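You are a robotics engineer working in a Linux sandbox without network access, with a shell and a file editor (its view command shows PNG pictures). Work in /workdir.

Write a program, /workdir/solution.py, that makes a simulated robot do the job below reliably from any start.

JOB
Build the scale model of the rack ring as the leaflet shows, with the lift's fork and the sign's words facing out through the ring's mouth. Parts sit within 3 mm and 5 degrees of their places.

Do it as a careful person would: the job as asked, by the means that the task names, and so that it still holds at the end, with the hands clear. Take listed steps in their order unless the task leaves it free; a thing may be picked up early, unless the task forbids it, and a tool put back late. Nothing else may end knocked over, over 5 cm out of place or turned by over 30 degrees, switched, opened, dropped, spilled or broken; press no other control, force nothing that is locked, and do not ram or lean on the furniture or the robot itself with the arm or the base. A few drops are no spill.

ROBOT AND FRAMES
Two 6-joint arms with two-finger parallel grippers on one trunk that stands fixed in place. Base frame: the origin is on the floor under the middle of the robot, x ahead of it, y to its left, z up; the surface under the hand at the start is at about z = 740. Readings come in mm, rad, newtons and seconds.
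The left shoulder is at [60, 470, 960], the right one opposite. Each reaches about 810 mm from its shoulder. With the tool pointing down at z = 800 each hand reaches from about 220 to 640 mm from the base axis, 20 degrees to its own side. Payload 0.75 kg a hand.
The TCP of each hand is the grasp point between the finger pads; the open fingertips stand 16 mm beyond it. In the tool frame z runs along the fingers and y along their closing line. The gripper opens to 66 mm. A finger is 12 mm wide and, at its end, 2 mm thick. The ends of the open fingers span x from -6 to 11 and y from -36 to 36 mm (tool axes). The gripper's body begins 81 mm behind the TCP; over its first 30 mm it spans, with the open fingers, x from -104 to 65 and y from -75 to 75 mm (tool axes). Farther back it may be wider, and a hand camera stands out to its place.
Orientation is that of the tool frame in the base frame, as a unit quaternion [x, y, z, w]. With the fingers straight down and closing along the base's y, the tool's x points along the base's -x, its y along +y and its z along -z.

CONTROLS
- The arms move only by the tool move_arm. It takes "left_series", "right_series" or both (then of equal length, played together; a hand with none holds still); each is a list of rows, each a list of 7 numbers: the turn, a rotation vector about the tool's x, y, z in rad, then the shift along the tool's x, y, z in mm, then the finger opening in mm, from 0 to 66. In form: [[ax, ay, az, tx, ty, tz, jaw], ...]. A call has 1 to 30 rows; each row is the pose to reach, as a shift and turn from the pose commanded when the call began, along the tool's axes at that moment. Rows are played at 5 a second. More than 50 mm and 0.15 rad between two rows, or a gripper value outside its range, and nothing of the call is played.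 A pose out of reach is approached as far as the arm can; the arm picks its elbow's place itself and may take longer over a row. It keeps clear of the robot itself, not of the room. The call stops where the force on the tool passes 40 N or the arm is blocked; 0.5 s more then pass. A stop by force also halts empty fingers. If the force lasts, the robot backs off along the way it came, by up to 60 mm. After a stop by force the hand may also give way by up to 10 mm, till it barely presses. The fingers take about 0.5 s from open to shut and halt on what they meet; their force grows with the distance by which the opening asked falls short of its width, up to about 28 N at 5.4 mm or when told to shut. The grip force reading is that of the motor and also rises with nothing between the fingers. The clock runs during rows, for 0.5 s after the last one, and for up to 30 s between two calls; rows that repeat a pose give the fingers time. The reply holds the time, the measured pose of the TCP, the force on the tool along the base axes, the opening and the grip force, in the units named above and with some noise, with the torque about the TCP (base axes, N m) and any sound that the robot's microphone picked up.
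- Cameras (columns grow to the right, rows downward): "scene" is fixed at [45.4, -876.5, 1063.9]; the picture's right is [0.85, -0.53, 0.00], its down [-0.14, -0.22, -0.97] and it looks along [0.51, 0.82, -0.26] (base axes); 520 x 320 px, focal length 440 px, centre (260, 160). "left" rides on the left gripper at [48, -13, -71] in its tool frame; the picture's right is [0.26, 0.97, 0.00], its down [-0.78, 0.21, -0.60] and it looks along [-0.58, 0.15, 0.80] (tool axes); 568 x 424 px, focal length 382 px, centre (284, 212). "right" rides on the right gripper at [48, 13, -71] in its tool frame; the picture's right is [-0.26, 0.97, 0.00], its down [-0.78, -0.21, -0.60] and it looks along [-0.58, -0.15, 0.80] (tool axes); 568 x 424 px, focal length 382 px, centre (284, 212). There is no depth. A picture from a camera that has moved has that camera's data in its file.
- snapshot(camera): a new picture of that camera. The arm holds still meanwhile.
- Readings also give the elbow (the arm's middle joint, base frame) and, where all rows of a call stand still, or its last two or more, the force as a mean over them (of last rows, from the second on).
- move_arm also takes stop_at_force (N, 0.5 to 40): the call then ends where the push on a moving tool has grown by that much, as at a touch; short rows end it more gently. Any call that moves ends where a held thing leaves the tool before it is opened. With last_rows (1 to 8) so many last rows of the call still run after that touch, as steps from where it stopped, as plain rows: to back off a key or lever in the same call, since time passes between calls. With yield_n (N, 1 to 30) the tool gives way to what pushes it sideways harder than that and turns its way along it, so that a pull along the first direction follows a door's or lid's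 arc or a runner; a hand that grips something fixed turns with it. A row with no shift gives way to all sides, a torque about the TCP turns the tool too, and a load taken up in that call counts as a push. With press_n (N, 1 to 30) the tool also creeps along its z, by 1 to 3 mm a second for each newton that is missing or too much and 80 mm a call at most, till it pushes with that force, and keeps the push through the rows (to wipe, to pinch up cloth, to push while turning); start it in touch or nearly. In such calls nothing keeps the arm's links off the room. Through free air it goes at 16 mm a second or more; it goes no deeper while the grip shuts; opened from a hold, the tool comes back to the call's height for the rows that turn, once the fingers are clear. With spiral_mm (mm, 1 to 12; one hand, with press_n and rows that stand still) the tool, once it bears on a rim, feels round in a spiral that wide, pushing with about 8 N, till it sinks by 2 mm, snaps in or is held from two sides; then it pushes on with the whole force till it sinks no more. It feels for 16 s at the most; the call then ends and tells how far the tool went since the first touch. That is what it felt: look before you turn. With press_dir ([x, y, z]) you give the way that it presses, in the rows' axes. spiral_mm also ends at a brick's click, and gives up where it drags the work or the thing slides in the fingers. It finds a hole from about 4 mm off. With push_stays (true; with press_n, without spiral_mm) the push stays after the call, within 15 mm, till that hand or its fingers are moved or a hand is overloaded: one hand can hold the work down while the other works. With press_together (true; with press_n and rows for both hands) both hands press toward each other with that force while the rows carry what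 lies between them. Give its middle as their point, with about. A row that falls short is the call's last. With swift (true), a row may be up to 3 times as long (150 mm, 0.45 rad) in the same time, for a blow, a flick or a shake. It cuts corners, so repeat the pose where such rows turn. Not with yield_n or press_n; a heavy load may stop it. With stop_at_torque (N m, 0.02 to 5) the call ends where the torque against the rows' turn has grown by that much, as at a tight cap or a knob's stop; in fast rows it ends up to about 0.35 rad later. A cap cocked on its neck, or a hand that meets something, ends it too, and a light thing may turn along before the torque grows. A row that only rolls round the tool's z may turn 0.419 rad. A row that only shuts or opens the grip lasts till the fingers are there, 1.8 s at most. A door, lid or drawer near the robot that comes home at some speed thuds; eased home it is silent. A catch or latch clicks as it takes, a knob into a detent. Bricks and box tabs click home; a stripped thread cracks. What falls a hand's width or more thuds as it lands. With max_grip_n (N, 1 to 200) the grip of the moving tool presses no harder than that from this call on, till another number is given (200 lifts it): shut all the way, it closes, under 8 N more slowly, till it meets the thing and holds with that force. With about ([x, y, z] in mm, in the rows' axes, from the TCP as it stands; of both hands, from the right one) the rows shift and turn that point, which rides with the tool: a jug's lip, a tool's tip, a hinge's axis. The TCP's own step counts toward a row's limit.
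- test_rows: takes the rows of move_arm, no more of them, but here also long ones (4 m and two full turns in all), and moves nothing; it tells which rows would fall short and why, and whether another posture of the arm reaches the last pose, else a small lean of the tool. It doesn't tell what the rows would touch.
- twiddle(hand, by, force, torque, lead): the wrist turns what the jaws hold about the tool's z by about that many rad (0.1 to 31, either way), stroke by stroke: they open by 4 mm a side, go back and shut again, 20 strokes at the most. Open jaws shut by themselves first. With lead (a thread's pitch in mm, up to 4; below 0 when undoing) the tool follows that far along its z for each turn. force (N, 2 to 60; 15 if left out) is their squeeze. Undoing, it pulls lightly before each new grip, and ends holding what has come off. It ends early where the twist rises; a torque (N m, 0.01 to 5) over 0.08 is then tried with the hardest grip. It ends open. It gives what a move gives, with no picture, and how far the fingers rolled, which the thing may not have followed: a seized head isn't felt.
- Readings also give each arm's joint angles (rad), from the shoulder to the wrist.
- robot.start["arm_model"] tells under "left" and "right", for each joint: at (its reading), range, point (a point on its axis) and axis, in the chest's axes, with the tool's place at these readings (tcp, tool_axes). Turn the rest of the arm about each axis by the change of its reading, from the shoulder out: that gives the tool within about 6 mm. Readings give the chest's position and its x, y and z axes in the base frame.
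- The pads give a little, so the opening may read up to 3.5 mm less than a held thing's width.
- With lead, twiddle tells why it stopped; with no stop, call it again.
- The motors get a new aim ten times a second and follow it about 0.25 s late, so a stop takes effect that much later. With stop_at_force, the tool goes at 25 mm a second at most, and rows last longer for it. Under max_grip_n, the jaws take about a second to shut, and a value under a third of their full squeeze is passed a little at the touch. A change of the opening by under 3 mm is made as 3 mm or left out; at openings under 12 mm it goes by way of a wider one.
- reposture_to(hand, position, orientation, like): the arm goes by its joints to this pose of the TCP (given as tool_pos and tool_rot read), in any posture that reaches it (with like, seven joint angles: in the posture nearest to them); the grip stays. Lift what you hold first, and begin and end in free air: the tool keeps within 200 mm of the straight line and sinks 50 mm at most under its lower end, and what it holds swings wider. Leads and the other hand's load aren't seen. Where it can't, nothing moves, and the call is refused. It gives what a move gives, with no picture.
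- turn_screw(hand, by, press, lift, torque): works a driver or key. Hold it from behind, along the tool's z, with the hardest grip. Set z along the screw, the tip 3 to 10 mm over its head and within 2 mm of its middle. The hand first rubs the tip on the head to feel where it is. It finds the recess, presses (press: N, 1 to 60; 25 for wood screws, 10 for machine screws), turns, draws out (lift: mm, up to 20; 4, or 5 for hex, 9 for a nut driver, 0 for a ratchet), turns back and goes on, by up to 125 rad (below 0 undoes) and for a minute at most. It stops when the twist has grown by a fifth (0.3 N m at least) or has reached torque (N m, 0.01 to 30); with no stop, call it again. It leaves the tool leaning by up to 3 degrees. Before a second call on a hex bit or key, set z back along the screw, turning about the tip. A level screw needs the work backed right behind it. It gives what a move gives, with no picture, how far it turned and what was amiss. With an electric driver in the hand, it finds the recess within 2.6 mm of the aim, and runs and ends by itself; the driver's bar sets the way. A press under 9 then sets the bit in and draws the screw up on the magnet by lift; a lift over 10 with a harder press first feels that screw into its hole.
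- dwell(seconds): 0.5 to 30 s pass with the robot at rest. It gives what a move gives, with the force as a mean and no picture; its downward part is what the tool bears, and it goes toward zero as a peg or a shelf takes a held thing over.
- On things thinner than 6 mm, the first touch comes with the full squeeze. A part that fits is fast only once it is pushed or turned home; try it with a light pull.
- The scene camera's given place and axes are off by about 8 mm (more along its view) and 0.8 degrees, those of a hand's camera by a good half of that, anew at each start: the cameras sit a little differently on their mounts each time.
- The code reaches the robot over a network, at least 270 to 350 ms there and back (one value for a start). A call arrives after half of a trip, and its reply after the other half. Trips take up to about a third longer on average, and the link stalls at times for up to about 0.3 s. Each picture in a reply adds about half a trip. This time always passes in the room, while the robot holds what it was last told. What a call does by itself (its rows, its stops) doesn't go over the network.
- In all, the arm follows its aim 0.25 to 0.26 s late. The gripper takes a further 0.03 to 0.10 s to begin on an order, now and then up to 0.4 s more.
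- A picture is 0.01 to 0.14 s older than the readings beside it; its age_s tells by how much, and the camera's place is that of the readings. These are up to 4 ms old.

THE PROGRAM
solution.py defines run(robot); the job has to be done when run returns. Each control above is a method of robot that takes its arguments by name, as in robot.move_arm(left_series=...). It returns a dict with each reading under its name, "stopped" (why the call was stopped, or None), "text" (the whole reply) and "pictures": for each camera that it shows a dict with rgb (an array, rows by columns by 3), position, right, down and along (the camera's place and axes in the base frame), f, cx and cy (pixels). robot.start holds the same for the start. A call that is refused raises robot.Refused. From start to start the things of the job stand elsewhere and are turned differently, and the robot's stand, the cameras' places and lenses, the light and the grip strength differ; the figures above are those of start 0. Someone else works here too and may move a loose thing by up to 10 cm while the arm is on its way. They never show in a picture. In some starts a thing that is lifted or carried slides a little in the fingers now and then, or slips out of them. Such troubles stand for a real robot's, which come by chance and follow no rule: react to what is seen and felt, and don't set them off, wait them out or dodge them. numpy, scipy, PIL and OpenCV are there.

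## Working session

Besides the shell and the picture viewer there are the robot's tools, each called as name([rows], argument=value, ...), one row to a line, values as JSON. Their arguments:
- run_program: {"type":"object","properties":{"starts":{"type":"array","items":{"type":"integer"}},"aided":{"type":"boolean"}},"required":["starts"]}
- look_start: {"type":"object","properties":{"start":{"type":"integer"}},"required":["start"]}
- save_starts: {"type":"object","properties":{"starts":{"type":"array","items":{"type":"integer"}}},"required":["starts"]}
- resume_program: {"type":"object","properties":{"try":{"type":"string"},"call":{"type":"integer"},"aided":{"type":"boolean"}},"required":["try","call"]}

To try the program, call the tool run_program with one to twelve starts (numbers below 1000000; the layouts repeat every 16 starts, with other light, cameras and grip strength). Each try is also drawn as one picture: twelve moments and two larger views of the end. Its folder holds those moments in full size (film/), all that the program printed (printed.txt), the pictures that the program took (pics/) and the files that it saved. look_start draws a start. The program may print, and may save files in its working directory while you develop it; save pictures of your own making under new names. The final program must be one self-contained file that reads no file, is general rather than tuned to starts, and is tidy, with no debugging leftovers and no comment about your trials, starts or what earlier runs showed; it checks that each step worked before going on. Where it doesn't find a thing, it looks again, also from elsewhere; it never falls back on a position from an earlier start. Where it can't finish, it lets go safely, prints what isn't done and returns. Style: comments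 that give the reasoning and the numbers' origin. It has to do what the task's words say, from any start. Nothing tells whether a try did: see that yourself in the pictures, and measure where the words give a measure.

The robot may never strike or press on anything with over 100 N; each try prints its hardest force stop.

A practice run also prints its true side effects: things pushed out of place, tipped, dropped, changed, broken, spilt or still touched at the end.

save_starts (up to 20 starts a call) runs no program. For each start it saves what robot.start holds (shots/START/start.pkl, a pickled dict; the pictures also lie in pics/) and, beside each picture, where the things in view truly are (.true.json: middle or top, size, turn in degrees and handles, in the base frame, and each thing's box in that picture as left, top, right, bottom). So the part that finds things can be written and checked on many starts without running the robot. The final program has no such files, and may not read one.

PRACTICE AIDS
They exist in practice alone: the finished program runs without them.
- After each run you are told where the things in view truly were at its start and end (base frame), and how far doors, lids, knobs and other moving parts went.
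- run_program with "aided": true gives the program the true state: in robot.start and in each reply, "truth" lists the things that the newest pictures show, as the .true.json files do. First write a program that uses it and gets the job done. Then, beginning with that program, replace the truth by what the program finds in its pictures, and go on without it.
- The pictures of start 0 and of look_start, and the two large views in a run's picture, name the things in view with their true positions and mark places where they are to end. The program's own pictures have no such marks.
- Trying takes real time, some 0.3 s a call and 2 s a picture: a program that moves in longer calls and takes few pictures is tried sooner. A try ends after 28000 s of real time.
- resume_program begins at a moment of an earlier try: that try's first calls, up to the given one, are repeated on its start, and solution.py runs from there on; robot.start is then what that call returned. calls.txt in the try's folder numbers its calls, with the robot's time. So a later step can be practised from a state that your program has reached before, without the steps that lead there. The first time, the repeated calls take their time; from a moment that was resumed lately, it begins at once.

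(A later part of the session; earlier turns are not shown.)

```bash
cd /workdir; cat src/l_build.py
```

```text
# ======================================================================================
# Taking parts and putting them in their places
# ======================================================================================

GRASP_GATE = (2, 2, 2, 1.2, 1.2)
# Where a part comes down on the rim time after time, its aim is shifted by so many gates' widths.
FEELING_ROUND = ((0, 0), (0, 0), (0, 0), (0, 1.5), (0, -1.5), (1.5, 0), (-1.5, 0), (0, 3), (0, -3))


class Builder(Planner):
    def __init__(self, robot):
        super().__init__(robot)
        self.suspects = []  # built-in things that a look has put in doubt
        self.sign_read = False

    def make_room(self, arm, poses):
        """Park the other arm if it is near these tool poses."""
        other = self.other(arm)
        if clearance(arm.side, arm.solve(poses), OPEN, [], other=self.balls(other), table=False).min() < MARGIN:
            self.park(other)

    # ---- Taking

    def pick(self, move):
        part, arm, width = move.part, move.arm, move.width
        expected, seated, views = part.T, bool(part.base), []

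        def sighted(grasp):
            views.append(self.look(arm))
            if self.measure(views, {part: released(part) if seated else standing(part)}, arm):
                self.lose(part)
            if part.T is None or span(part.T @ grasp, expected @ grasp) > 25:
                raise Trouble(f"the {part.name} isn't where it was")
            return part.T @ grasp

        start = part.T @ move.grasp @ shift(-BACK_OFF * Z)
        self.make_room(arm, np.r_[way_down(part, part.T, seated) @ move.grasp, [start]])
        self.travel(arm, arm.solve(start), width + SPARE)
        try:
            arm.glide(shift(5 * Z) @ sighted(move.grasp) @ shift(-24 * Z), 10)
            for grasp, width in part.ways_to_close(move.grasp, move.width):
                aim = shift(PINCH), sighted(grasp) @ shift(PINCH), GRASP_GATE
                arm.poise(*aim)
                if not arm.home_in(*aim, 0) and arm.misses(*aim)[2] > 2.5:  # nearer than that, it has met the table
                    raise Trouble(f"the fingers didn't get round the {part.name}")
                arm.grip([width + 6, width, width - 6, 0, 0])
                if max(width - 4.5, 0.7) < arm.width < width + 4:  # the pads give by up to 3.5 mm
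                    break
                self.open_from(arm, part, move.width)
                views.clear()
            else:
                raise Trouble(f"the fingers didn't close on the {part.name}")
        except Trouble:
            self.let_go(arm, part, move.width)
            raise
        hold = inv(arm.tool()) @ part.T
        arm.hold = shift(-Y * (hold @ grasp)[1, 3]) @ hold  # the fingers have centred it
        arm.load, arm.span, arm.shaky, part.base = part, width, part.askew(move.grasp), None
        for T in way_down(part, arm.tool() @ arm.hold, seated)[-2::-1]:
            arm.glide(T @ inv(arm.hold), 9)
        self.inspect(arm, [arm], {}, TWISTED if arm.shaky else GRIPPED)

    def inspect(self, arm, cameras, doubts, hold=HELD):
        """See how the load lies in the fingers now, and where these other things are."""
        part = arm.load
        for doubt in (hold, SLIPPED, TWISTED):
            views = [self.look(camera) for camera in cameras]
            if arm.width < 0.7:
                raise Trouble(f"the {part.name} has slipped out of the hand")
            amiss = self.measure(views, {**doubts, part: doubt}, arm)
            if not amiss:
                return
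        self.suspects = [thing for thing in amiss if thing is not part]
        arm.shaky |= part in amiss and part.steady
        raise Trouble("not as expected: " + ", ".join(thing.name for thing in amiss))

    def let_go(self, arm, part, width):
        arm.load = None
        if arm.jaw < width:
            self.open_from(arm, part, width)
        arm.glide(arm.tool() @ shift(-BACK_OFF * Z), 12)

    def open_from(self, arm, part, width):
        """A fingertip may stay hooked behind a section's thin rail. It comes free as the slack fingers sink."""
        if not isinstance(part, Section) or arm.width < 10:
            return arm.grip([max(width - 3, 3), width + 3, width + SPARE, width + SPARE])
        slack, pinched = arm.width + 5, carry(inv(part.T) @ arm.tool(), PINCH)

        def seen():
            self.measure([self.look(arm)], {part: released(part)}, arm)
            return carry(part.T, pinched)

        for _ in range(3):
            arm.grip([slack] * 3)
            top = arm.tool()[2, 3]
            for _ in range(3):
                if top - arm.tool()[2, 3] < 2:
                    arm.glide(shift(-3.5 * Z) @ arm.tool(), 4)
            before = seen()
            arm.grip([width + SPARE] * 2)
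            if norm(seen() - before) < 2.5:  # a hooked section follows its finger by over 4 mm
                break

    # ---- Putting

    def seats(self, part):
        """A part's seat as the partner of each of its two tips gives it, standing as it truly does."""
        return [self.filled[name].T @ inv(seat_of(name)) @ seat_of(part.place) for name in (STEPS[part.place] * 2)[:2]]

    def target(self, part, height=0.0):
        """The upright pose, so far above its seat, in which a part's two tips are in line with its partners."""
        depth, up = min(height, part.sink), self.board.T[:3, 2]
        tips = np.array([carry(seat, tip + depth * Z) for seat, tip in zip(self.seats(part), part.tips)]) + (height - depth) * Z
        across = unit(np.cross(up, tips[1] - tips[0]))
        R = np.c_[np.cross(across, up), across, up]
        return pose(R, tips.mean(0) - R @ part.tips.mean(0))

    def partners(self, part):
        return [self.filled[name] for name in STEPS[part.place] if name != "board"]

    def post_observer(self, arm, poses, doubts):
        """Bring the other hand's camera to where it will best show the held part against its partner."""
        part, observer = arm.load, self.other(arm)
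        way = arm.solve(np.r_[poses @ inv(arm.hold), [poses[-1] @ inv(arm.hold) @ shift(-BACK_OFF * Z)]])
        for distance in ((140, 300), (300, 450)):
            Q = self.viewpoints(observer, carry(poses[-2], part.tips.mean(0)), distance, (10, 60), self.balls(arm, way), most=30)
            errors = []
            for q in Q:
                views = [View(self.arms, a, a.lens) for a in (arm, observer)]
                for view in views:
                    view.reads = {arm: arm.reading_at(way[-3]), observer: observer.reading_at(q)}
                errors.append(self.foreseen_error(part, views, {**doubts, part: GRIPPED}))
            if self.look_from(observer, Q, 12 * np.array(errors)):
                return [observer]
        return []

    def foreseen_error(self, part, views, doubts):
        """How far (mm) such views would leave the part's tips in doubt against its partner."""
        scene = Scene(self, doubts)
        sights = scene.sights(views, doubts)
        index = free_vars(sights)
        H = block_diag(*(var.info for var in index))
        for s in sights:
            J, w = s.equations(index, 1.0, 0.6)
            H += J.T @ (w[:, None] * J)
        chain = scene.chain(part, views[0])
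        tips, axes = np.repeat(carry(product(chain), part.tips), 3, 0), np.tile(np.diag([1, 1, 0.5]), (2, 1))
        L = leverage(chain, tips, axes, index) - leverage(scene.chains[self.filled[STEPS[part.place][0]]], tips, axes, index)
        return np.sqrt(np.trace(L @ np.linalg.solve(H, L.T)) / 2)

    def lower(self, arm, target):
        """Feel the load down its line, target(height), till it bears. Returns the height at which it does."""
        part, owed, wound = arm.load, 0.0, np.zeros(2)

        def standing_at():
            tips = carry(part.T, part.tips.mean(0))
            above = tips[2] - carry(target(0), part.tips.mean(0))[2]
            return above, (carry(target(above), part.tips.mean(0)) - tips)[:2]

        height, miss = standing_at()
        for _ in range(40):
            # Its partner guides it, so a small miss is one of the estimate, and one that lasts isn't fought.
            step, aside = np.clip(height, 2, 5), unit(miss) * max(norm(miss) - 0.5, 0) * (norm(wound) < 4)
            arm.slide([*aside, -step])
            before, (height, miss) = (height, miss), standing_at()
            wound += aside - before[1] + miss
            owed = 0 if before[0] - height > max(0.5 * step, 0.7) else owed + step - before[0] + height
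            if owed > (TOUCH if height < 2.5 else 2 * TOUCH) or height < -4:
                break
        return height

    def set_down(self, move):
        part, arm, spot = move.part, move.arm, move.spot
        if spot is None:
            raise Trouble("there is nowhere to set a part down")
        poses = way_down(part, spot, False)
        self.make_room(arm, poses @ inv(arm.hold))
        self.travel(arm, arm.solve(poses[0] @ inv(arm.hold)))
        try:
            self.inspect(arm, [arm], {self.board: SURVEYED})
        except Trouble:  # a load that can't be made out is better stood down by feel than carried on
            if self.suspects or arm.width < 0.7:
                raise
        arm.glide(shift(8 * Z) @ spot @ inv(arm.hold), 10)
        self.lower(arm, lambda height: shift(height * Z) @ spot)
        part.floor, part.T = spot[2, 3], flat(*part.T[:2, 3], spot[2, 3], yaw_of(part.T))
        self.let_go(arm, part, arm.span)

    def insert(self, arm, alike):
        part = arm.load
        arm.hold = arm.hold @ alike
        partners = self.partners(part)
        doubts = {self.board: SURVEYED, **{partner: partner.slop for partner in partners}}
        poses = way_down(part, self.board.T @ seat_of(part.place), True)
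        self.make_room(arm, poses @ inv(arm.hold))
        self.travel(arm, arm.solve(poses[0] @ inv(arm.hold)))
        self.inspect(arm, [arm], {self.board: SURVEYED})
        cameras = self.post_observer(arm, poses, doubts) + [arm]
        inspect = functools.partial(self.inspect, arm, cameras, doubts)
        inspect()
        try:
            self.mate(arm, inspect)
        except Trouble:
            if arm.width > 0.7:
                arm.glide(shift(Z * (poses[0, 2, 3] - part.T[2, 3])) @ arm.tool(), 6)
            raise
        self.filled[part.place], part.base = part, partners[0] if len(partners) == 1 else self.board
        part.move_to(part.T)
        self.suspects = partners + [part]
        self.let_go(arm, part, arm.span)
        if not self.verdict(self.suspects, [self.look(camera) for camera in cameras]):
            self.suspects = []

    def mate(self, arm, inspect):
        """Line the load up over its partners by sight, and feel it home."""
        part, target = arm.load, functools.partial(self.target, arm.load)
        middle = shift(part.tips.mean(0))
        for offset in part.entry[1:]:
            arm.glide(target(offset[2]) @ shift(*offset[:2], 0) @ inv(arm.hold), 8)
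        inspect()
        for aside in FEELING_ROUND:
            def aim():
                return arm.hold @ middle, target(part.sink) @ middle @ shift(*(aside * part.gate[3:]), 0), part.gate

            for _ in range(2):
                arm.poise(*aim())
                inspect()
                if np.abs(arm.misses(*aim())[1][:3]).max() < 1.3:
                    break
            if part.name == "bin":  # pressing on the tray would tip the mast, so it is let go just above its floor
                if arm.home_in(*aim(), 0) or arm.misses(*aim())[2] < 1:
                    return
            elif arm.home_in(*aim(), 2.5) and self.lower(arm, target) < 2.5:
                return
        raise Trouble(f"the {part.name} wouldn't go in")

    # ---- Checking

    def sits(self, part):
        """Whether a part is home on its partners. One that has caught on something stands 4 mm or more too high."""
        seats = self.seats(part)
        misses = np.array([carry(inv(seat) @ part.T, tip) - tip for seat, tip in zip(seats, part.tips)])
        return misses[:, 2].max() < 2 and norm(misses).max() < 3 and norm(gap(part.T, seats[0])[:3]) < 4.5 * DEG

    def verdict(self, things, views):
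        """Those of the built-in things that these views don't show in their places."""
        parts = [thing for thing in things if thing is not self.board]
        doubts = {self.board: SURVEYED, **{part: released(part) for part in parts}}
        return self.measure(views, doubts, views[-1].arm) or [part for part in parts if not self.sits(part)]

    def review(self, things):
        """Look at built-in things from more and more sides. Those that stay wrong are taken off the books."""
        views, middle = [], np.mean([carry(thing.T, thing.shape.centre) for thing in things], 0)
        for _ in range(3):
            for arm in [arm for arm in self.arms if not arm.load]:
                views += self.peek(arm, middle, (150, 280), (25, 70), views)
            if not views:
                raise Trouble("the model couldn't be looked at")
            wrong = self.verdict(things, views)
            if not wrong:
                return
        parts = [part for part in wrong if part is not self.board]
        if not parts:
            self.lose(self.board)
        for part in parts[::-1]:
            if not any(part.place in STEPS.get(place, ()) for place in self.filled):
                print(f"The {part.name} isn't in its place.")
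                del self.filled[part.place]

    def lose(self, thing):
        """Forget a thing's pose, and that of all that it carries. It may have been moved by 10 cm."""
        was, height = carry(thing.T, thing.shape.centre), thing.shape.corners[:, 2].max() + DECK
        thing.T = thing.base = None
        for other in self.known():
            if other.base and other.base.T is None:
                other.T, height = None, 150
        self.lost[thing] = was, keep_out(circle(100 + thing.shape.radius, 12) + was[:2], height)
        self.sign_read &= thing.name != "sign"

    def find_lost(self):
        """Search round the last known spot of each lost thing, and then ever farther."""
        for thing, (was, _) in list(self.lost.items()):
            views = []
            for reach in (130, 170, 300, 1000):
                area = np.clip(was[[0, 0, 1, 1]] + reach * np.array([-1, 1, -1, 1]), *np.reshape(TABLE_AREA, (2, 2)).repeat(2, 0).T)
                self.sweep(views, area, 2 if reach < 200 else 4)
                self.find_in_holder(views)
                for floor in (TABLE, TABLE + DECK):
                    if thing.T is None:
                        thing.floor = floor
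                        self.search([thing], views, area + thing.shape.radius * np.array([-1, 1, -1, 1]))
                if thing.T is not None:
                    del self.lost[thing]
                    break
            else:
                raise GiveUp(f"the {thing.name} wasn't found")
        for thing in self.things.values():
            if thing.base:
                thing.T = thing.base.T @ thing.seat

    # ---- The job

    def choose(self, place):
        """The next move for a place; the plain sections are alike, so it takes the one that is easiest to bring."""
        parts = [part for part in self.things.values() if isinstance(part, Part)]
        if not any(part.place == place for part in parts):
            name = "plain" if place in ("right", "back", "left") else place
            moves = []
            for part in [part for part in parts if part.place is None and part.name.startswith(name)]:
                part.place = place
                moves.append(self.plan(part))
                part.place = None
            cheapest(moves).part.place = place
        part = next(part for part in parts if part.place == place)
        move = self.plan(part)
        if move.cost == np.inf and not self.holder_of(part):
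            move = cheapest(self.clearing(part))
        if move.cost == np.inf:
            raise Trouble(f"no grasp brings the {part.name} to its place")
        return move

    def advance(self, place):
        """Make one move toward filling a place."""
        self.empty_hands(but=place)
        if place == "sign" and not self.sign_read:
            self.read_sign()
            self.sign_read = True
        move = self.choose(place)
        if not self.holder_of(move.part):
            self.pick(move)
            move = self.plan(move.part) if move.part.place == place else move
        if move.spot is not None:
            self.set_down(move)
        elif np.isfinite(move.cost):
            self.insert(move.arm, move.alike)

    def empty_hands(self, but="none"):
        for part in [arm.load for arm in self.arms if arm.load and arm.load.place != but]:
            self.set_down(self.aside(part, self.spots(part)))

    def take_stock(self):
        """Make sure of whatever has been lost or is in doubt."""
        for arm in self.arms:
            if arm.load and arm.width < 0.7:
                self.lose(arm.load)
                arm.load = None
        self.find_lost()
        if self.suspects:
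            self.review(self.suspects)
            self.suspects = []
            self.find_lost()

    def approve(self):
        """Go over the finished model once more, as later work may have disturbed earlier work."""
        for places in (("mast", "fork", "bin"), ("right", "back", "left"), ("red", "green", "tie beam", "sign")):
            self.review([self.filled[place] for place in places])
        if "sign" in self.filled and not self.read_sign():
            del self.filled["sign"]

    def missing(self):
        return [place for place in STEPS if place not in self.filled]

    def build(self):
        tries, troubles = collections.Counter(), 0
        while True:
            tries[len(self.missing())] += 1
            if max(tries.values()) > 14:
                raise GiveUp("it took too many tries")
            try:
                self.take_stock()
                if troubles % 4 == 3:  # the hold may be what is wrong
                    self.empty_hands()
                if self.missing():
                    self.advance(self.missing()[0])
                else:
                    self.approve()
                    if not self.missing():
                        return
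                troubles = 0
            except (Trouble, self.robot.Refused) as trouble:
                print(f"Trouble: {trouble}.")
                troubles += 1

    def retire(self):
        """Set down whatever is still held, and take the hands away."""
        for step in [self.empty_hands] * 3 + [functools.partial(self.park, arm) for arm in self.arms * 2]:
            try:
                step()
            except (Trouble, self.robot.Refused) as trouble:
                print(f"Trouble: {trouble}.")


def run(robot):
    builder = Builder(robot)
    try:
        builder.survey()
        builder.build()
        print("The model is built.")
    except (Trouble, GiveUp, robot.Refused) as reason:
        print(f"Gave up: {reason}. Not done: {', '.join(builder.missing()) or 'the last check'}.")
    builder.retire()
```

```bash
cd /workdir; cat src/h_arm.py src/i_bench.py
```

```text
# ======================================================================================
# Driving a soft arm
# ======================================================================================

class Trouble(Exception):
    """A step that didn't work out."""


class GiveUp(Exception):
    """The job can't be finished."""


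OPEN = 66.0
# Measured from readings against commands, per joint: the sag (rad per N m of weight), the lag that
# friction usually leaves (rad) and the most that it leaves in free air.
SAG = np.array([0, 2.7, 2.7, 9, 9, 0]) / 1000
USUAL_LAG = np.array([5.5, 11.5, 7.5, 3, 3.5, 4.5]) / 1000
MOST_LAG = np.array([13, 21, 17, 14, 16, 24]) / 1000
BAND = np.array([5, 9, 7.5, 2.2, 1.7, 4.3]) / 1000  # the lag at which a joint follows a slow command
TOUCH = 4.5  # mm of commanded descent without progress that show contact; the arm gives about 1 mm per N
LEVER = 280.0  # mm that one rad of turn counts for, so that both row limits are met alike


def span(A, B):
    """How far apart tool poses are, in mm of shift or its worth in turn."""
    cosine = ((A[..., :3, :3] * B[..., :3, :3]).sum((-1, -2)) - 1) / 2
    return np.maximum(norm(A[..., :3, 3] - B[..., :3, 3]), LEVER * np.arccos(cosine.clip(-1, 1)))


def timed(side, Q, pace):
    """One posture per row along Q, at most pace mm apart, starting and ending gently."""
    T = forward(side, Q)
    steps = np.maximum(span(T[1:], T[:-1]), LEVER * np.abs(np.diff(Q, axis=0)).max(1) * 0.7) + 1e-6
    done = np.cumsum(steps) - steps / 2
    speed = np.minimum(pace, np.sqrt(2 * 14 * np.minimum(done, steps.sum() - done)))  # 14 mm per row squared
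    clock = np.r_[0, np.cumsum(steps / speed)]
    ticks = np.linspace(0, clock[-1], int(np.ceil(clock[-1])) + 1)[1:]
    return np.stack([np.interp(ticks, clock, q) for q in Q.T], 1)


class Arm:
    """Postures are true ones: the readings, corrected by the joints' offsets and the tilt of the arm's foot."""

    def __init__(self, robot, side):
        self.robot, self.side = robot, side
        self.offset, self.tilt, self.bias = np.zeros(6), np.zeros(2), np.zeros(6)
        self.load = self.hold = self.span = None  # the held Part, its pose in the tool's frame, and its width
        self.shaky = False  # whether that hold isn't to be trusted for fine work
        self.jaw, self.aim = OPEN, None  # as commanded
        self.trail = np.zeros(6)  # where each joint stands in its band of friction
        self.note(robot.start)
        self.lens = Picture(robot.start["pictures"][side])  # stands in for pictures yet to be taken
        self.mount = self.given_mount = inv(self.tool()) @ self.lens.given

    def note(self, reply):
        self.read, self.width = joints_read(self.side, reply), reply[self.side + "_width"]
        if self.load:
            self.load.T = self.tool() @ self.hold

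    def stance(self):
        return shift(SHOULDER[self.side]) @ turn([*self.tilt, 0]) @ shift(-SHOULDER[self.side])

    def tool(self, read=None):
        return self.stance() @ forward(self.side, (self.read if read is None else read) + self.offset)

    def posture(self):
        return inverse(self.side, self.tool())

    def reading_at(self, Q):
        return inverse(self.side, inv(self.stance()) @ forward(self.side, Q)) - self.offset

    def solve(self, T):
        Q = inverse(self.side, T)
        if np.min(slack(Q)) < -0.06:
            raise Trouble("the pose is out of reach")
        return Q

    def sag(self, q):
        return SAG * gravity(self.side, q) + self.bias

    def rest(self):
        """Put the command where the arm is. Rows are relative to it, and no reading tells it."""
        aim = self.read - self.sag(self.read)
        T = forward(self.side, aim)
        self.note(self.robot.reposture_to(hand=self.side, position=T[:3, 3], like=np.insert(aim, 2, 0),
                                          orientation=Rotation.from_matrix(T[:3, :3]).as_quat()))
        self.aim = aim

    def send(self, aims, jaws):
        """Play commanded postures as rows."""
        rows = [(self.aim, self.jaw)]
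        for aim, jaw in zip(aims, np.broadcast_to(jaws, len(aims))):
            last = rows[-1][0]
            parts = 1 + int(span(forward(self.side, aim), forward(self.side, last)) / 41)
            rows += [(last + (aim - last) * (k + 1) / parts, float(jaw)) for k in range(parts)]
        for batch in (rows[k:k + 30] for k in range(1, len(rows), 30)):
            moves = inv(forward(self.side, self.aim)) @ forward(self.side, np.array([aim for aim, _ in batch]))
            series = [[*rotvec(M[:3, :3]), *M[:3, 3], jaw] for M, (_, jaw) in zip(moves, batch)]
            reply = self.robot.move_arm(**{self.side + "_series": np.array(series)})
            self.aim, self.jaw = batch[-1]
            self.note(reply)
            if reply["stopped"] or "as far as the arm can" in reply["text"]:
                self.rest()
                raise Trouble(f"the {self.side} arm was stopped: {reply['stopped'] or 'out of reach'}")

    def lag(self):
        """How far each joint stands from where its command would put it without friction."""
        return self.read - self.aim - self.sag(self.read)

    def play(self, Q, jaw=None):
        """Run through postures. Each joint's command leads it by its sag and by its friction's lag."""
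        lag = self.lag().clip(-MOST_LAG, MOST_LAG) * [1, 1, 1, 0, 0, 0]
        aims, start, anchor, way = [], self.read, self.read, np.zeros(6)
        for q in self.reading_at(Q):
            moves = np.abs(q - anchor) > 5e-4
            way, anchor = np.where(moves, np.sign(q - anchor), way), np.where(moves, q, anchor)
            lag = np.where(moves, -way * USUAL_LAG, lag)
            aims.append(q - self.sag(q) - lag)
        self.send(aims, self.jaw if jaw is None else jaw)
        # Long moves show how far the middle of the friction band is from the sag as reckoned.
        self.bias += 0.15 * (self.lag() + way * USUAL_LAG).clip(-0.01, 0.01) * (np.abs(self.read - start) > 0.03)
        self.trail = self.lag().clip(-BAND, BAND)

    def line(self, T, start=None):
        """Postures along the straight way to a tool pose."""
        start = self.tool() if start is None else start
        d = gap(T, start)
        return self.solve(np.array([nudged(start, d * u) for u in np.linspace(0, 1, 3 + int(span(T, start) / 4))]))

    def glide(self, T, pace):
        """Straight to a tool pose; friction leaves it 1 to 3 mm off."""
        self.play(timed(self.side, self.line(T), pace))

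    def slide(self, by):
        """Shift the command without turning it, and note where that leaves each joint in its band."""
        aim, read = self.aim, self.read
        self.send([inverse(self.side, shift(by) @ forward(self.side, aim))], self.jaw)
        asked, moved = self.aim - aim, self.read - read
        dragged = np.sign(asked) * moved > 6e-4
        self.trail = np.where(dragged, -np.sign(asked) * BAND, (self.trail + moved - asked).clip(-BAND, BAND))

    def creep(self, point, by):
        """Move a point of the tool by a few mm; returns the move that is to be expected in free air.

        A turn of the command reaches the motors in jumps of about 0.01 rad, which jolt the wrist, so the command is
        only shifted. A joint follows once it trails at the edge of its band; the shift is sought that allows for that."""
        J, per_mm = jacobian(self.side, self.posture(), point)[3:], np.linalg.inv(jacobian(self.side, self.aim))[:, 3:]
        best, care = np.zeros(3), np.array([1, 1, 0.6])
        for size in (9, 3, 0.8):
            tried = best + size * grid(*[within(1, 0.2)] * 3)
            trails = self.trail - tried @ per_mm.T
            held = trails.clip(-BAND, BAND)
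            moves = (held - trails) @ J.T
            doubt = 0.04 * norm((held - self.trail) * norm(J.T * care))  # crossing a band is never exact
            k = np.argmin(np.hypot(norm((moves - by) * care), doubt))
            best = tried[k]
        self.slide(best)
        return moves[k]

    def misses(self, frame, goal, gate):
        """How a frame that rides on the tool stands to a goal: the gap, the gap in gates, and the height over it.

        gate: how far off it should pass at most, as three turns (degrees) and two shifts, in level axes with the goal's yaw."""
        miss = gap(goal, self.tool() @ frame)
        return miss, (miss.reshape(2, 3) @ rot(Z * yaw_of(goal))).ravel()[:5] / gate / [DEG, DEG, DEG, 1, 1], -miss[5]

    def poise(self, frame, goal, gate):
        """Stop 8 mm over the goal, coming from above, as joints that keep their direction follow best.

        Friction leaves the turns a little different each time, so it is repeated till they are within the gate."""
        for _ in range(5):
            self.glide(shift(16 * Z) @ goal @ inv(frame), 10)
            self.glide(shift(10 * Z) @ goal @ inv(frame), 4)
            self.slide(-2 * Z)
            if np.abs(self.misses(frame, goal, gate)[1][:3]).max() < 1:
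                break

    def home_in(self, frame, goal, gate, depth):
        """Steer a poised frame down through its goal, and so many mm on. False if something stops it."""
        (miss, off, height), owed = self.misses(frame, goal, gate), 0.0
        for step in range(30):
            if height < 0.5 - depth:
                return True
            waits = norm(off[3:]) > 1 and height > 0.5 and step < 16
            sink = np.clip(height - 2.5, 0.2, 1.5) if waits else np.clip(height + depth, 1.2, 3)
            due = -self.creep(frame[:3, 3], np.r_[miss[3:5] * (height > -1.5), -sink])[2]
            before, (miss, off, height) = height, self.misses(frame, goal, gate)
            owed = 0.0 if abs(before - height) > max(0.4 * due, 0.5) else owed + due - before + height
            if owed > TOUCH + 0.5:
                break
        return False

    def grip(self, jaws):
        """Work the fingers through these openings, with every joint's command mid-band so that nothing springs."""
        jaws = np.r_[self.jaw, np.clip(jaws, 0, OPEN)]
        self.send([self.read - self.sag(self.read)] * len(jaws), jaws)
        self.trail = np.zeros(6)


# ======================================================================================
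# Getting about the bench
# ======================================================================================

MARGIN = 24.0  # mm kept clear in quick moves: sag, trailing and cut corners take up to about 15
POINTING_DOWN = pose(np.diag([-1.0, 1, -1]))


class NoWay(Trouble):
    """No clear route was found, so nothing has moved."""


def keep_out(outline, height):
    """A block of space that may hold something that hasn't been seen."""
    shape = Shape(1e3)
    shape.prism(outline, 0, height)
    block = Thing("unseen", shape.done())
    block.T = shift(0, 0, TABLE)
    return block


class Bench:
    def __init__(self, robot):
        self.robot, self.things = robot, make_things()
        self.board = self.things["board"]
        self.filled = {"board": self.board}  # place: the part that has been put there
        self.arms = [Arm(robot, side) for side in SHOULDER]
        self.rng = np.random.default_rng(0)
        self.lost = {}  # thing: where it was last, and a block over all the room that it may now take up
        # No part is over 120 mm high; the leaflet, 265 mm high, stands at the back.
        self.unseen = [keep_out(rect(150, 1200, -900, 900), 135), keep_out(rect(600, 1200, -900, 900), 280)]

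    def other(self, arm):
        return self.arms[arm is self.arms[0]]

    def holder_of(self, thing):
        return next((arm for arm in self.arms if arm.load is thing), None)

    def known(self):
        return [thing for thing in self.things.values() if thing.T is not None]

    def obstacles(self, *but):
        return [thing for thing in self.known() if thing not in but] + self.unseen + [block for _, block in self.lost.values()]

    def balls(self, arm, Q=None):
        """An arm as an obstacle, swollen because the robot keeps its own distance from itself."""
        centres, radii, _ = arm_balls(arm.side, np.atleast_2d(arm.posture() if Q is None else Q), arm.jaw)
        return centres.reshape(-1, 3), np.tile(np.ceil(radii / 15) * 15 + 15, len(centres))

    def gaps(self, arm, Q, jaw, balls):
        load = carry(arm.hold, arm.load.dots) if arm.load else None
        return clearance(arm.side, Q, jaw, self.obstacles(arm.load), load, balls)

    def leg(self, arm, a, b):
        """Postures from a to b, straight in the joints; the wrist keeps a load upright where it can."""
        length = max(span(*forward(arm.side, np.array([a, b]))), 450 * np.abs(a - b).max())
        Q = np.linspace(a, b, 3 + int(length / 14))
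        if arm.load:
            T = forward(arm.side, Q)
            up = (T @ arm.hold)[:, :3, 2]
            wanted = unit(np.linspace(up[0], up[-1], len(Q)))
            turns = unit(np.cross(up, wanted)) * np.arccos((up * wanted).sum(1).clip(-1, 1))[:, None]
            R = Rotation.from_rotvec(turns).as_matrix() @ T[:, :3, :3]
            level = inverse(arm.side, pose(R, wrist_of(T) + WRIST_TO_TCP * R[..., 2]))
            if slack(level).min() > -0.06 and np.abs(np.diff(level, axis=0)).max() < 0.2:
                return level
        return Q

    def vias(self, arm, ends, scatter):
        """Postures to pass through: raised along the direct way, drawn back from its ends, and so many at random."""
        direct = self.leg(arm, *ends)
        bases = forward(arm.side, direct[np.linspace(0, len(direct) - 1, 4).astype(int)])
        raised = [shift(Z * up + back * unit((SHOULDER[arm.side] - T[:3, 3]) * [1, 1, 0])) @ T
                  for T in bases for up, back in ((45, 0), (90, 0), (140, 20), (200, 50), (90, 90), (170, 140), (30, 70))]
        backed = [shift(Z * up) @ T @ shift(-back * Z) for T in bases[[0, -1]] for back in (40, 100) for up in (0, 40)]
        random = self.rng.choice(ends, scatter) + self.rng.normal(size=(scatter, 6)) * self.rng.uniform(0.05, 0.4, (scatter, 1))
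        Q = np.vstack([inverse(arm.side, np.array(raised + backed)), random, self.home(arm)])
        return Q[slack(Q) > 0]

    def route(self, arm, goal, jaw, margin, give):
        """The shortest clear chain of legs; None if there is none."""
        ends, balls = np.array([arm.posture(), goal]), self.balls(self.other(arm))
        poses, room = forward(arm.side, ends), self.gaps(arm, ends, jaw, balls)

        def clear(Q):  # near the ends, where it is slow, the way may be narrower than they are by give
            need = (room - np.clip(room - 4, 2, give) + (margin / 54) ** 2 * span(forward(arm.side, Q)[:, None], poses)).min(1)
            return self.gaps(arm, Q, jaw, balls) >= np.minimum(need, margin)

        vias = self.vias(arm, ends, 0 if margin == MARGIN else 120)
        nodes = np.vstack([ends, vias[clear(vias)]])
        T = forward(arm.side, nodes)
        cost = np.maximum(span(T[:, None], T), LEVER * np.abs(nodes[:, None] - nodes).max(-1)) + 120  # a stop's worth
        legs = {}
        for _ in range(150):
            length, before = shortest_path(cost, indices=0, return_predecessors=True)
            if not np.isfinite(length[1]):
                break
            chain = [1]
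            while chain[0]:
                chain.insert(0, before[chain[0]])
            for i, j in zip(chain, chain[1:]):
                if (i, j) not in legs:
                    legs[i, j] = self.leg(arm, nodes[i], nodes[j])
                    if not clear(legs[i, j]).all():
                        cost[i, j] = np.inf
                        break
            else:
                return [legs[step] for step in zip(chain, chain[1:])]
        return None

    def home(self, arm):
        """High over the arm's own side, out of the other's way."""
        return inverse(arm.side, shift(330, 0.85 * SHOULDER[arm.side][1], 1010) @ POINTING_DOWN)

    def travel(self, arm, goal, jaw=None, may_park=True):
        """Go to a posture, slowly where only a narrow way is found. The jaws shut at the start, or open at the end."""
        jaw, other = arm.jaw if jaw is None or arm.load else jaw, self.other(arm)
        narrow = min(jaw, arm.jaw)
        if may_park and clearance(arm.side, goal, jaw, [], other=self.balls(other), table=False)[0] < 0.5 * MARGIN:
            self.park(other)
        for margin, give, pace in ((MARGIN, 2, 30 if arm.load else 37), (MARGIN / 2, 2, 14), (MARGIN / 2, 9, 9)):
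            legs = self.route(arm, goal, arm.width if arm.load else narrow, margin, give)
            if legs is None and may_park and self.park(other):
                legs = self.route(arm, goal, arm.width if arm.load else narrow, margin, give)
            if legs:
                Q = np.vstack([np.vstack([timed(arm.side, leg, pace), leg[-1]]) for leg in legs])
                return arm.play(Q, np.where(np.arange(len(Q)) < len(Q) - 3, narrow, jaw))
        raise NoWay(f"no clear way for the {arm.side} arm")

    def park(self, arm):
        """Send an arm home; True if it had to move for that."""
        away = np.abs(arm.posture() - self.home(arm)).max() > 0.1
        if away:
            self.travel(arm, self.home(arm), may_park=False)
        return away

    def viewpoints(self, arm, target, distance, steepness, balls=None, most=150):
        """Clear postures that aim the arm's camera at a point, from within these distances and angles."""
        around, roll = self.rng.uniform(0, 2 * np.pi, (2, 4000))
        R = spin(2, around) @ spin(1, (90 + self.rng.uniform(*steepness, 4000)) * DEG) @ spin(2, roll)
        Q = inverse(arm.side, pose(R, target - self.rng.uniform(*distance, (4000, 1)) * R[..., 2]) @ inv(arm.mount))
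        Q = Q[slack(Q) > 0.06][:4 * most]
        return Q[self.gaps(arm, Q, OPEN, balls) > MARGIN + 2][:most] if len(Q) else Q
```

```bash
cd /workdir; cat tools/x_log.py; echo ------; cat tools/x_survey.py; echo -----; cat tools/rep.py; ls runs/042_start44 runs/042_start44/pics | head -30; cat runs/042_start44/log.txt | cut -c1-200 | tail -30
```

```text
# ---- development harness (not part of the final program)
import pickle, time, traceback
np.set_printoptions(precision=2, suppress=True, linewidth=220)
_LOG = []; _CTX = dict(clock=0, calls=0, snaps=0, n=0, truth=[], force=0, text='')
_U = np.r_[[1 / DEG] * 3, 1, 1, 1]
def log(*a):
    with open('log.txt', 'a') as f: print(f"[{_CTX['calls']} {_CTX['clock']:.0f}s]", *a, file=f)
def state_of(b):
    return dict(things={n: (t.T, t.seat, t.place, t.floor, t.base and t.base.name) for n, t in b.things.items()},
                arms={a.side: {k: (v.name if k == 'load' and v else v) for k, v in vars(a).items() if k not in ('robot', 'lens')} for a in b.arms},
                filled={k: v.name for k, v in b.filled.items()}, table_top=getattr(b, 'table_top', None), unseen=len(b.unseen))
def restore(b, st):
    for n, (T, seat, place, floor, *base) in st['things'].items():
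        t = b.things[n]; t.T, t.seat, t.floor = T, seat, floor
        t.base = (base[0] and b.things[base[0]]) if base else b.board if seat is not None else None
        if isinstance(t, Part): t.place = place
    for a in b.arms:
        vars(a).update(st['arms'][a.side]); a.load = a.load and b.things[a.load]
    b.filled = {k: b.things[v] for k, v in st['filled'].items()}; b.table_top = st['table_top']
    if not st['unseen']: b.unseen = []
class Tap:
    def __init__(self, robot): self.r, self.start, self.Refused = robot, robot.start, robot.Refused
    def __getattr__(self, name):
        def call(**k):
            r = getattr(self.r, name)(**k)
            _CTX['calls'] += 1; _CTX['clock'] = r.get('clock', _CTX['clock']); _CTX['reply'] = r
            if name == 'snapshot': _CTX['snaps'] += 1; _CTX['truth'] = r.get('truth', [])
            if r.get('stopped'): log('STOPPED', name, r['text'][:600])
            else:
                extra = [l for l in r['text'].split('\n') if any(w in l.lower() for w in ('sound', 'thud', 'click', 'heard', 'crack'))]
                if extra: log('HEARD', extra)
            return r
        return call
def wrap(cls, name, before=None, after=None):
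    f = getattr(cls, name)
    def g(self, *a, **k):
        c = before(self, *a, **k) if before else None
        r = f(self, *a, **k)
        if after: after(self, r, c, *a, **k)
        return r
    setattr(cls, name, g)
def _look(self, view, c, arm): view.index = _CTX['snaps']
wrap(Lookout, 'look', after=_look)
def pack(views): return [(v.arm.side, v.index, {a.side: r for a, r in v.reads.items()}, {a.side: w for a, w in v.widths.items()}) for v in views]
def _m0(self, views, doubts, worker, *a, **k):
    _CTX['n'] += 1
    pickle.dump(dict(state=state_of(self), views=pack(views), doubts={t.name: d for t, d in doubts.items()}, worker=worker.side, truth=_CTX['truth']), open(f"m_{_CTX['n']:03d}.pkl", 'wb'))
    return {t: t.T for t in doubts}
def _m1(self, amiss, old, views, doubts, worker, *a, **k):
    sc = Scene(self, doubts, worker); ss = sc.sights(views, doubts); out = []
    for t in doubts:
        sup = ' '.join('%d/%.2f' % support([s for s in ss if s.thing is t and s.view is v]) for v in views)
        out.append(f"{t.name[:8]} {sup} {gap(t.T, old[t]) * _U if t.T is not None and old[t] is not None else None}")
    log(f"m{_CTX['n']}", 'AMISS ' + str([t.name for t in amiss]) if amiss else '', ' | '.join(out))
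wrap(Lookout, 'measure', _m0, _m1)
def _s0(self, by): return self.tool()
def _s1(self, r, T, by):
    d = gap(self.tool(), T) * _U
    log('    creep' if _CTX.get('in') else '   slide', np.array(by), '->', d[3:], 'F', _CTX['reply'][self.side + '_contact_force'], offs(self, *_CTX['aim']) if _CTX.get('aim') else 'z %.1f' % (self.load.T[2, 3] if self.load else self.tool()[2, 3]))
wrap(Arm, 'slide', _s0, _s1)
def _c0(self, *a): _CTX['in'] = True
def _c1(self, r, c, *a): _CTX['in'] = False; _CTX['creeps'] = _CTX.get('creeps', 0) + 1
wrap(Arm, 'creep', _c0, _c1)
def offs(self, frame, goal):
    m = gap(self.tool() @ frame, goal) * _U; R = rot(-Z * yaw_of(goal)); return np.r_[R @ m[:3], R @ m[3:]]
def _h0(self, frame, goal, *a): _CTX['creeps'] = 0; _CTX['aim'] = frame, goal
def _h1(self, r, c, frame, goal, gate, depth):
    _CTX['aim'] = None; log('  home_in depth', depth, r, 'creeps', _CTX['creeps'], 'off', offs(self, frame, goal))
wrap(Arm, 'home_in', _h0, _h1)
wrap(Arm, 'poise', after=lambda self, r, c, frame, goal, gate: log('  poised', offs(self, frame, goal)))
wrap(Arm, 'glide', after=lambda self, r, c, T, pace, **k: log('  glide miss', gap(self.tool(), T) * _U))
wrap(Arm, 'grip', _s0 and (lambda self, j: self.tool()), lambda self, r, T, j: log('  grip', np.array(j), 'width', self.width, 'force', _CTX['reply'][self.side + '_finger_force'], 'moved', gap(self.tool(), T) * _U))
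wrap(Bench, 'travel', after=lambda self, r, c, arm, goal, *a, **k: log('  travel', arm.side, 'to', arm.tool()[:3, 3], 'miss', gap(arm.tool(), forward(arm.side, goal)) * _U, 'width', arm.width))
wrap(Builder, 'pick', lambda self, m: log('PICK', m.part.name, m.arm.side, 'cost %.1f' % m.cost, 'lean %.0f' % np.degrees(np.arccos(-m.grasp[2, 2])), 'at', m.part.T[:3, 3], 'spot', None if m.spot is None else m.spot[:3, 3]))
wrap(Builder, 'lower', after=lambda self, h, c, *a, **k: log('  lowered to', h))
wrap(Builder, 'insert', lambda self, arm, *a: log('INSERT', arm.load.name, arm.load.place))
wrap(Builder, 'set_down', lambda self, m: log('SET DOWN', m.part and m.part.name, None if m.spot is None else m.spot[:3, 3]))
wrap(Builder, 'sits', after=lambda self, r, c, p: log('SITS', p.name, r, gap(inv(self.board.T) @ p.T, seat_of(p.place)) * _U))
def _f0(self, place):
    log('======== ADVANCE', place); pickle.dump(state_of(self), open(f"cp_{_CTX['calls']}_{place.replace(' ', '')}.pkl", 'wb'))
wrap(Builder, 'advance', _f0)
def _sv(self, r, c):
    for t in self.things.values(): t.T is None or log('  found', t.name, t.T[:3, 3], '%.0f' % (yaw_of(t.T) / DEG))
wrap(Lookout, 'survey', after=_sv)
_SENT = []
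wrap(Arm, 'send', lambda self, *a: self.trail.copy(), lambda self, r, c, aims, jaws: _SENT.append((_CTX['calls'], self.side, 'creep' if _CTX.get('in') else len(aims), self.aim, self.read, self.bias.copy(), c, self.load and self.load.name)))
wrap(Lookout, 'look', after=lambda self, r, c, arm: _SENT.extend((_CTX['calls'], a.side, 'look', a.aim, a.read, a.bias.copy(), a.trail, a.load and a.load.name) for a in self.arms))
wrap(Lookout, 'read_sign', after=lambda self, r, c: log('READ SIGN', r, '%.0f' % (yaw_of(self.things['sign'].T) / DEG)))
_print = print
def print(*a, **k):
    if 'file' not in k: log('PRINT', *a)
    _print(*a, **k)
_run = run
RESUME = None
def run(robot):
    t0 = time.time()
    pickle.dump({k: v for k, v in robot.start.items()}, open('start.pkl', 'wb'))
    try:
        if RESUME:
            st = pickle.load(open(RESUME, 'rb')); start = robot.start
            tap = Tap(robot); tap.start = pickle.load(open(RESUME.rsplit('/', 1)[0] + '/start.pkl', 'rb'))
            pickle.dump(tap.start, open('start.pkl', 'wb'))
            Lookout.survey = lambda self: restore(self, st)
            _run(tap)
        else:
            _run(Tap(robot))
    except Exception:
        log(traceback.format_exc()); _print('CRASH', traceback.format_exc().strip().split('\n')[-1])
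    pickle.dump(_SENT, open('sent.pkl', 'wb'))
    log('END real %.0f s' % (time.time() - t0), _CTX['snaps'], 'pictures')
------


import pickle, time
def run(robot):
    np.set_printoptions(precision=2,suppress=True,linewidth=200)
    b=Lookout(robot); t0=time.time(); shots=[]
    _snap=robot.snapshot
    def look(arm):
        r=robot.snapshot(camera=arm.side); shot=r['pictures'][arm.side]
        v=View(b.arms,arm,Picture(shot))
        shots.append(dict(side=arm.side,shot=shot,reads={a.side:a.read for a in b.arms},widths={a.side:a.width for a in b.arms}))
        if 0: print('look',arm.side,arm.read,'t',round(time.time()-t0),gap(inv(forward(arm.side,arm.read))@v.picture.given,arm.given_mount)[3:])
        return v
    b.look=look
    try:
        b.calibrate()
        for a in b.arms: print(a.side,a.offset/DEG,a.tilt/DEG,gap(a.mount,b.mounts[a][0])*np.r_[[1/DEG]*3,1,1,1])
        print(len(shots),np.abs([gap(b.board.T@C,v.camera()) for v,C,cov in b.bearings]).max(0)*np.r_[[1/DEG]*3,1,1,1])
        print('board',b.board.T[:3,3],yaw_of(b.board.T)/DEG)
        b.sweep()
        for a in b.arms: b.park(a)
    finally:
        pickle.dump(dict(start=dict(robot.start),shots=shots,cal={a.side:(a.offset,a.mount,a.tilt) for a in b.arms},board=b.board.T),open('survey.pkl','wb'))
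        print('time',time.time()-t0)
-----
# offline replay of a logged measure call
exec(open('/workdir/tools/dev.py').read())
import json
_h=open('/workdir/tools/x_log.py').read(); exec(_h[_h.index('def state_of'):_h.index('class Tap')])
_U=np.r_[[1/DEG]*3,1,1,1]
class _R: pass
_B={}
def bench(run):
    if run not in _B:
        r=_R(); r.start=load(f'/workdir/runs/{run}/start.pkl'); _B[run]=Builder(r)
    return _B[run]
def picture(run,index):
    fs=sorted((f for f in glob.glob(f'/workdir/runs/{run}/pics/*.png') if not os.path.basename(f).startswith('000_')),key=lambda f:int(os.path.basename(f).split('_')[0]))
    last=open(f'/workdir/runs/{run}/log.txt').read().split()
    f=fs[index-1-int(last[-2])] if last[-1]=='pictures' else fs[index-1]; j=json.load(open(f[:-3]+'json')); j['rgb']=cv2.imread(f)[...,::-1]
    return Picture(j)
def unpack(run,b,packed):
    arms={a.side:a for a in b.arms}; views=[]
    for side,index,reads,widths in packed:
        v=View(b.arms,arms[side],picture(run,index))
        v.reads={a:(a.read if np.array_equal(a.read,reads[s]) else reads[s]) for s,a in arms.items()}; v.widths={a:widths[s] for s,a in arms.items()}; views.append(v)
    return views
def replay(run,n):
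    m=load(f'/workdir/runs/{run}/m_{n:03d}.pkl'); b=bench(run); restore(b,m['state'])
    doubts={b.things[k]:v for k,v in m['doubts'].items()}
    return b,unpack(run,b,m['views']),doubts,next(a for a in b.arms if a.side==m['worker'])
def show(run,ns,scale=1.5,cols=2,name='view/a.png'):
    ims=[]
    for n in ns:
        b,views,doubts,w=replay(run,n); got={}
        keep=Scene.keep; sup=support
        init=Scene.__init__
        def spy(self,*a,**k): init(self,*a,**k); got['scene']=self
        Scene.__init__=spy
        amiss=b.measure(views,doubts,w); Scene.__init__=init
        ss=got['scene'].sights(views,doubts)
        for v in views:
            own=[s for s in ss if s.view is v]
            im=draw(own,scale) if own else cv2.resize(v.picture.rgb,None,fx=scale,fy=scale)
            cv2.putText(im,f'm{n} {v.arm.side} '+str([t.name for t in amiss]),(5,18),0,0.6,(255,255,0),2); ims.append(im)
    sheet(ims,cols,name)
if __name__=='__main__' and len(sys.argv)>2 and sys.argv[0].endswith('rep.py'): show(sys.argv[1],list(map(int,sys.argv[2:])))
runs/042_start44:
calls.txt
film
film.png
log.txt
pics
printed.txt
sent.pkl
solution.py
start.pkl

runs/042_start44/pics:
000_left.json
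000_left.png
000_right.json
000_right.png
000_scene.json
000_scene.png
008_left.json
008_left.png
013_left.json
013_left.png
019_left.json
019_left.png
023_left.json
023_left.png
027_left.json
027_left.png
033_left.json
033_left.png
[81 200s]   travel left to [369.4  405.96 972.25] miss [ 0.26 -0.45 -0.23  0.5  -0.68  0.35] width 66.0
[84 207s]   travel left to [ 583.36  504.71 1065.75] miss [-0.25  0.09  0.01  1.88  1.27 -1.19] width 66.0
[87 215s]   travel left to [ 469.98  211.62 1022.56] miss [ 0.21 -0.37 -0.21  0.15 -0.3  -0.56] width 66.0
[90 252s]   travel left to [ 329.6   399.54 1010.44] miss [ 0.12 -0.11  0.45 -0.4   0.04  0.44] width 66.0
[91 256s]   travel right to [ 476.77 -595.68 1038.51] miss [-0.    0.12 -0.07 -0.63 -1.02 -0.95] width 66.0
[94 261s]   travel right to [ 526.81 -469.49 1058.73] miss [-0.07 -0.17 -0.03 -0.29 -0.83 -1.81] width 66.0
[97 268s]   travel right to [ 333.46 -364.46 1069.45] miss [-0.11 -0.54 -0.12  0.1  -0.7   2.22] width 66.0
[100 276s]   travel right to [ 330.33 -399.57 1008.73] miss [-0.28  0.51 -0.21  0.33 -0.07 -1.27] width 66.0
[101 281s]   travel left to [ 329.55  505.9  1061.37] miss [-0.28  0.3  -0.09 -0.6   0.66 -0.58] width 66.0
[104 287s]   travel left to [538.16 420.43 974.72] miss [-0.25  0.27  0.02  0.36 -0.58 -1.  ] width 66.0
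[107 294s]   travel left to [305.58 307.5  964.35] miss [ 0.09  0.15 -0.02 -0.19 -0.36  0.44] width 66.0
[110 311s]   travel left to [ 331.02  399.78 1010.82] miss [-0.12 -0.01  0.    1.02  0.28  0.82] width 66.0
[111 314s]   travel right to [ 461.64 -415.54 1019.27] miss [ 0.04  0.26 -0.03  0.06 -0.41 -0.02] width 66.0
[114 322s]   travel right to [ 220.71 -115.88 1063.54] miss [ 0.05  0.08 -0.22 -1.23  0.78 -1.95] width 66.0
[117 328s]   travel right to [ 497.25 -329.28 1059.34] miss [ 0.23  0.01 -0.04  0.28  0.76  0.85] width 66.0
[120 337s]   travel right to [ 329.84 -399.6  1011.29] miss [-0.1  -0.1   0.02 -0.16 -0.1   1.29] width 66.0
[121 340s]   travel left to [ 439.58  314.   1009.73] miss [-0.   -0.01  0.41  1.33  1.43 -0.35] width 66.0
[124 345s]   travel left to [ 433.53  550.59 1037.95] miss [-0.04  0.38  0.07 -0.7   0.15  1.49] width 66.0
[127 352s]   travel left to [ 520.34  166.56 1035.77] miss [-0.01 -0.1  -0.26 -0.76 -2.66  1.42] width 66.0
[130 364s]   travel left to [ 330.42  400.74 1009.77] miss [-0.14 -0.43  0.07  0.42  1.24 -0.23] width 66.0
[131 369s]   travel right to [ 187.08 -476.79  980.13] miss [ 0.43 -0.24 -0.21  0.51  0.1   1.64] width 66.0
[134 377s]   travel right to [ 204.27   72.25 1062.26] miss [-0.01  0.2  -0.07 -0.77 -0.68 -1.68] width 66.0
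[137 386s]   travel right to [ 520.2  -604.91 1026.39] miss [ 0.06  0.08  0.19  0.32  0.18 -1.8 ] width 66.0
[140 393s]   travel right to [ 329.2  -398.99 1010.66] miss [ 0.15 -0.14  0.41 -0.8   0.51  0.66] width 66.0
[141 398s]   travel left to [490.51 510.02 986.53] miss [ 0.04  0.17 -0.01 -0.84  0.18 -1.15] width 66.0
[144 404s]   travel left to [ 264.56  422.6  1048.86] miss [ 0.02  0.   -0.14 -0.86  0.3  -0.36] width 66.0
[147 411s]   travel left to [ 280.71   38.82 1052.08] miss [ 0.19  0.09 -0.3   0.39  0.47 -2.19] width 66.0
[149 413s] PRINT Gave up: not found: fork. Not done: pedestal, mast, fork, bin, right, back, left, red, green, tie beam, sign.
[150 425s]   travel left to [ 330.9   399.03 1011.06] miss [ 0.03 -0.2   0.06  0.9  -0.47  1.06] width 66.0
[150 425s] END real 1323 s 44 pictures
```

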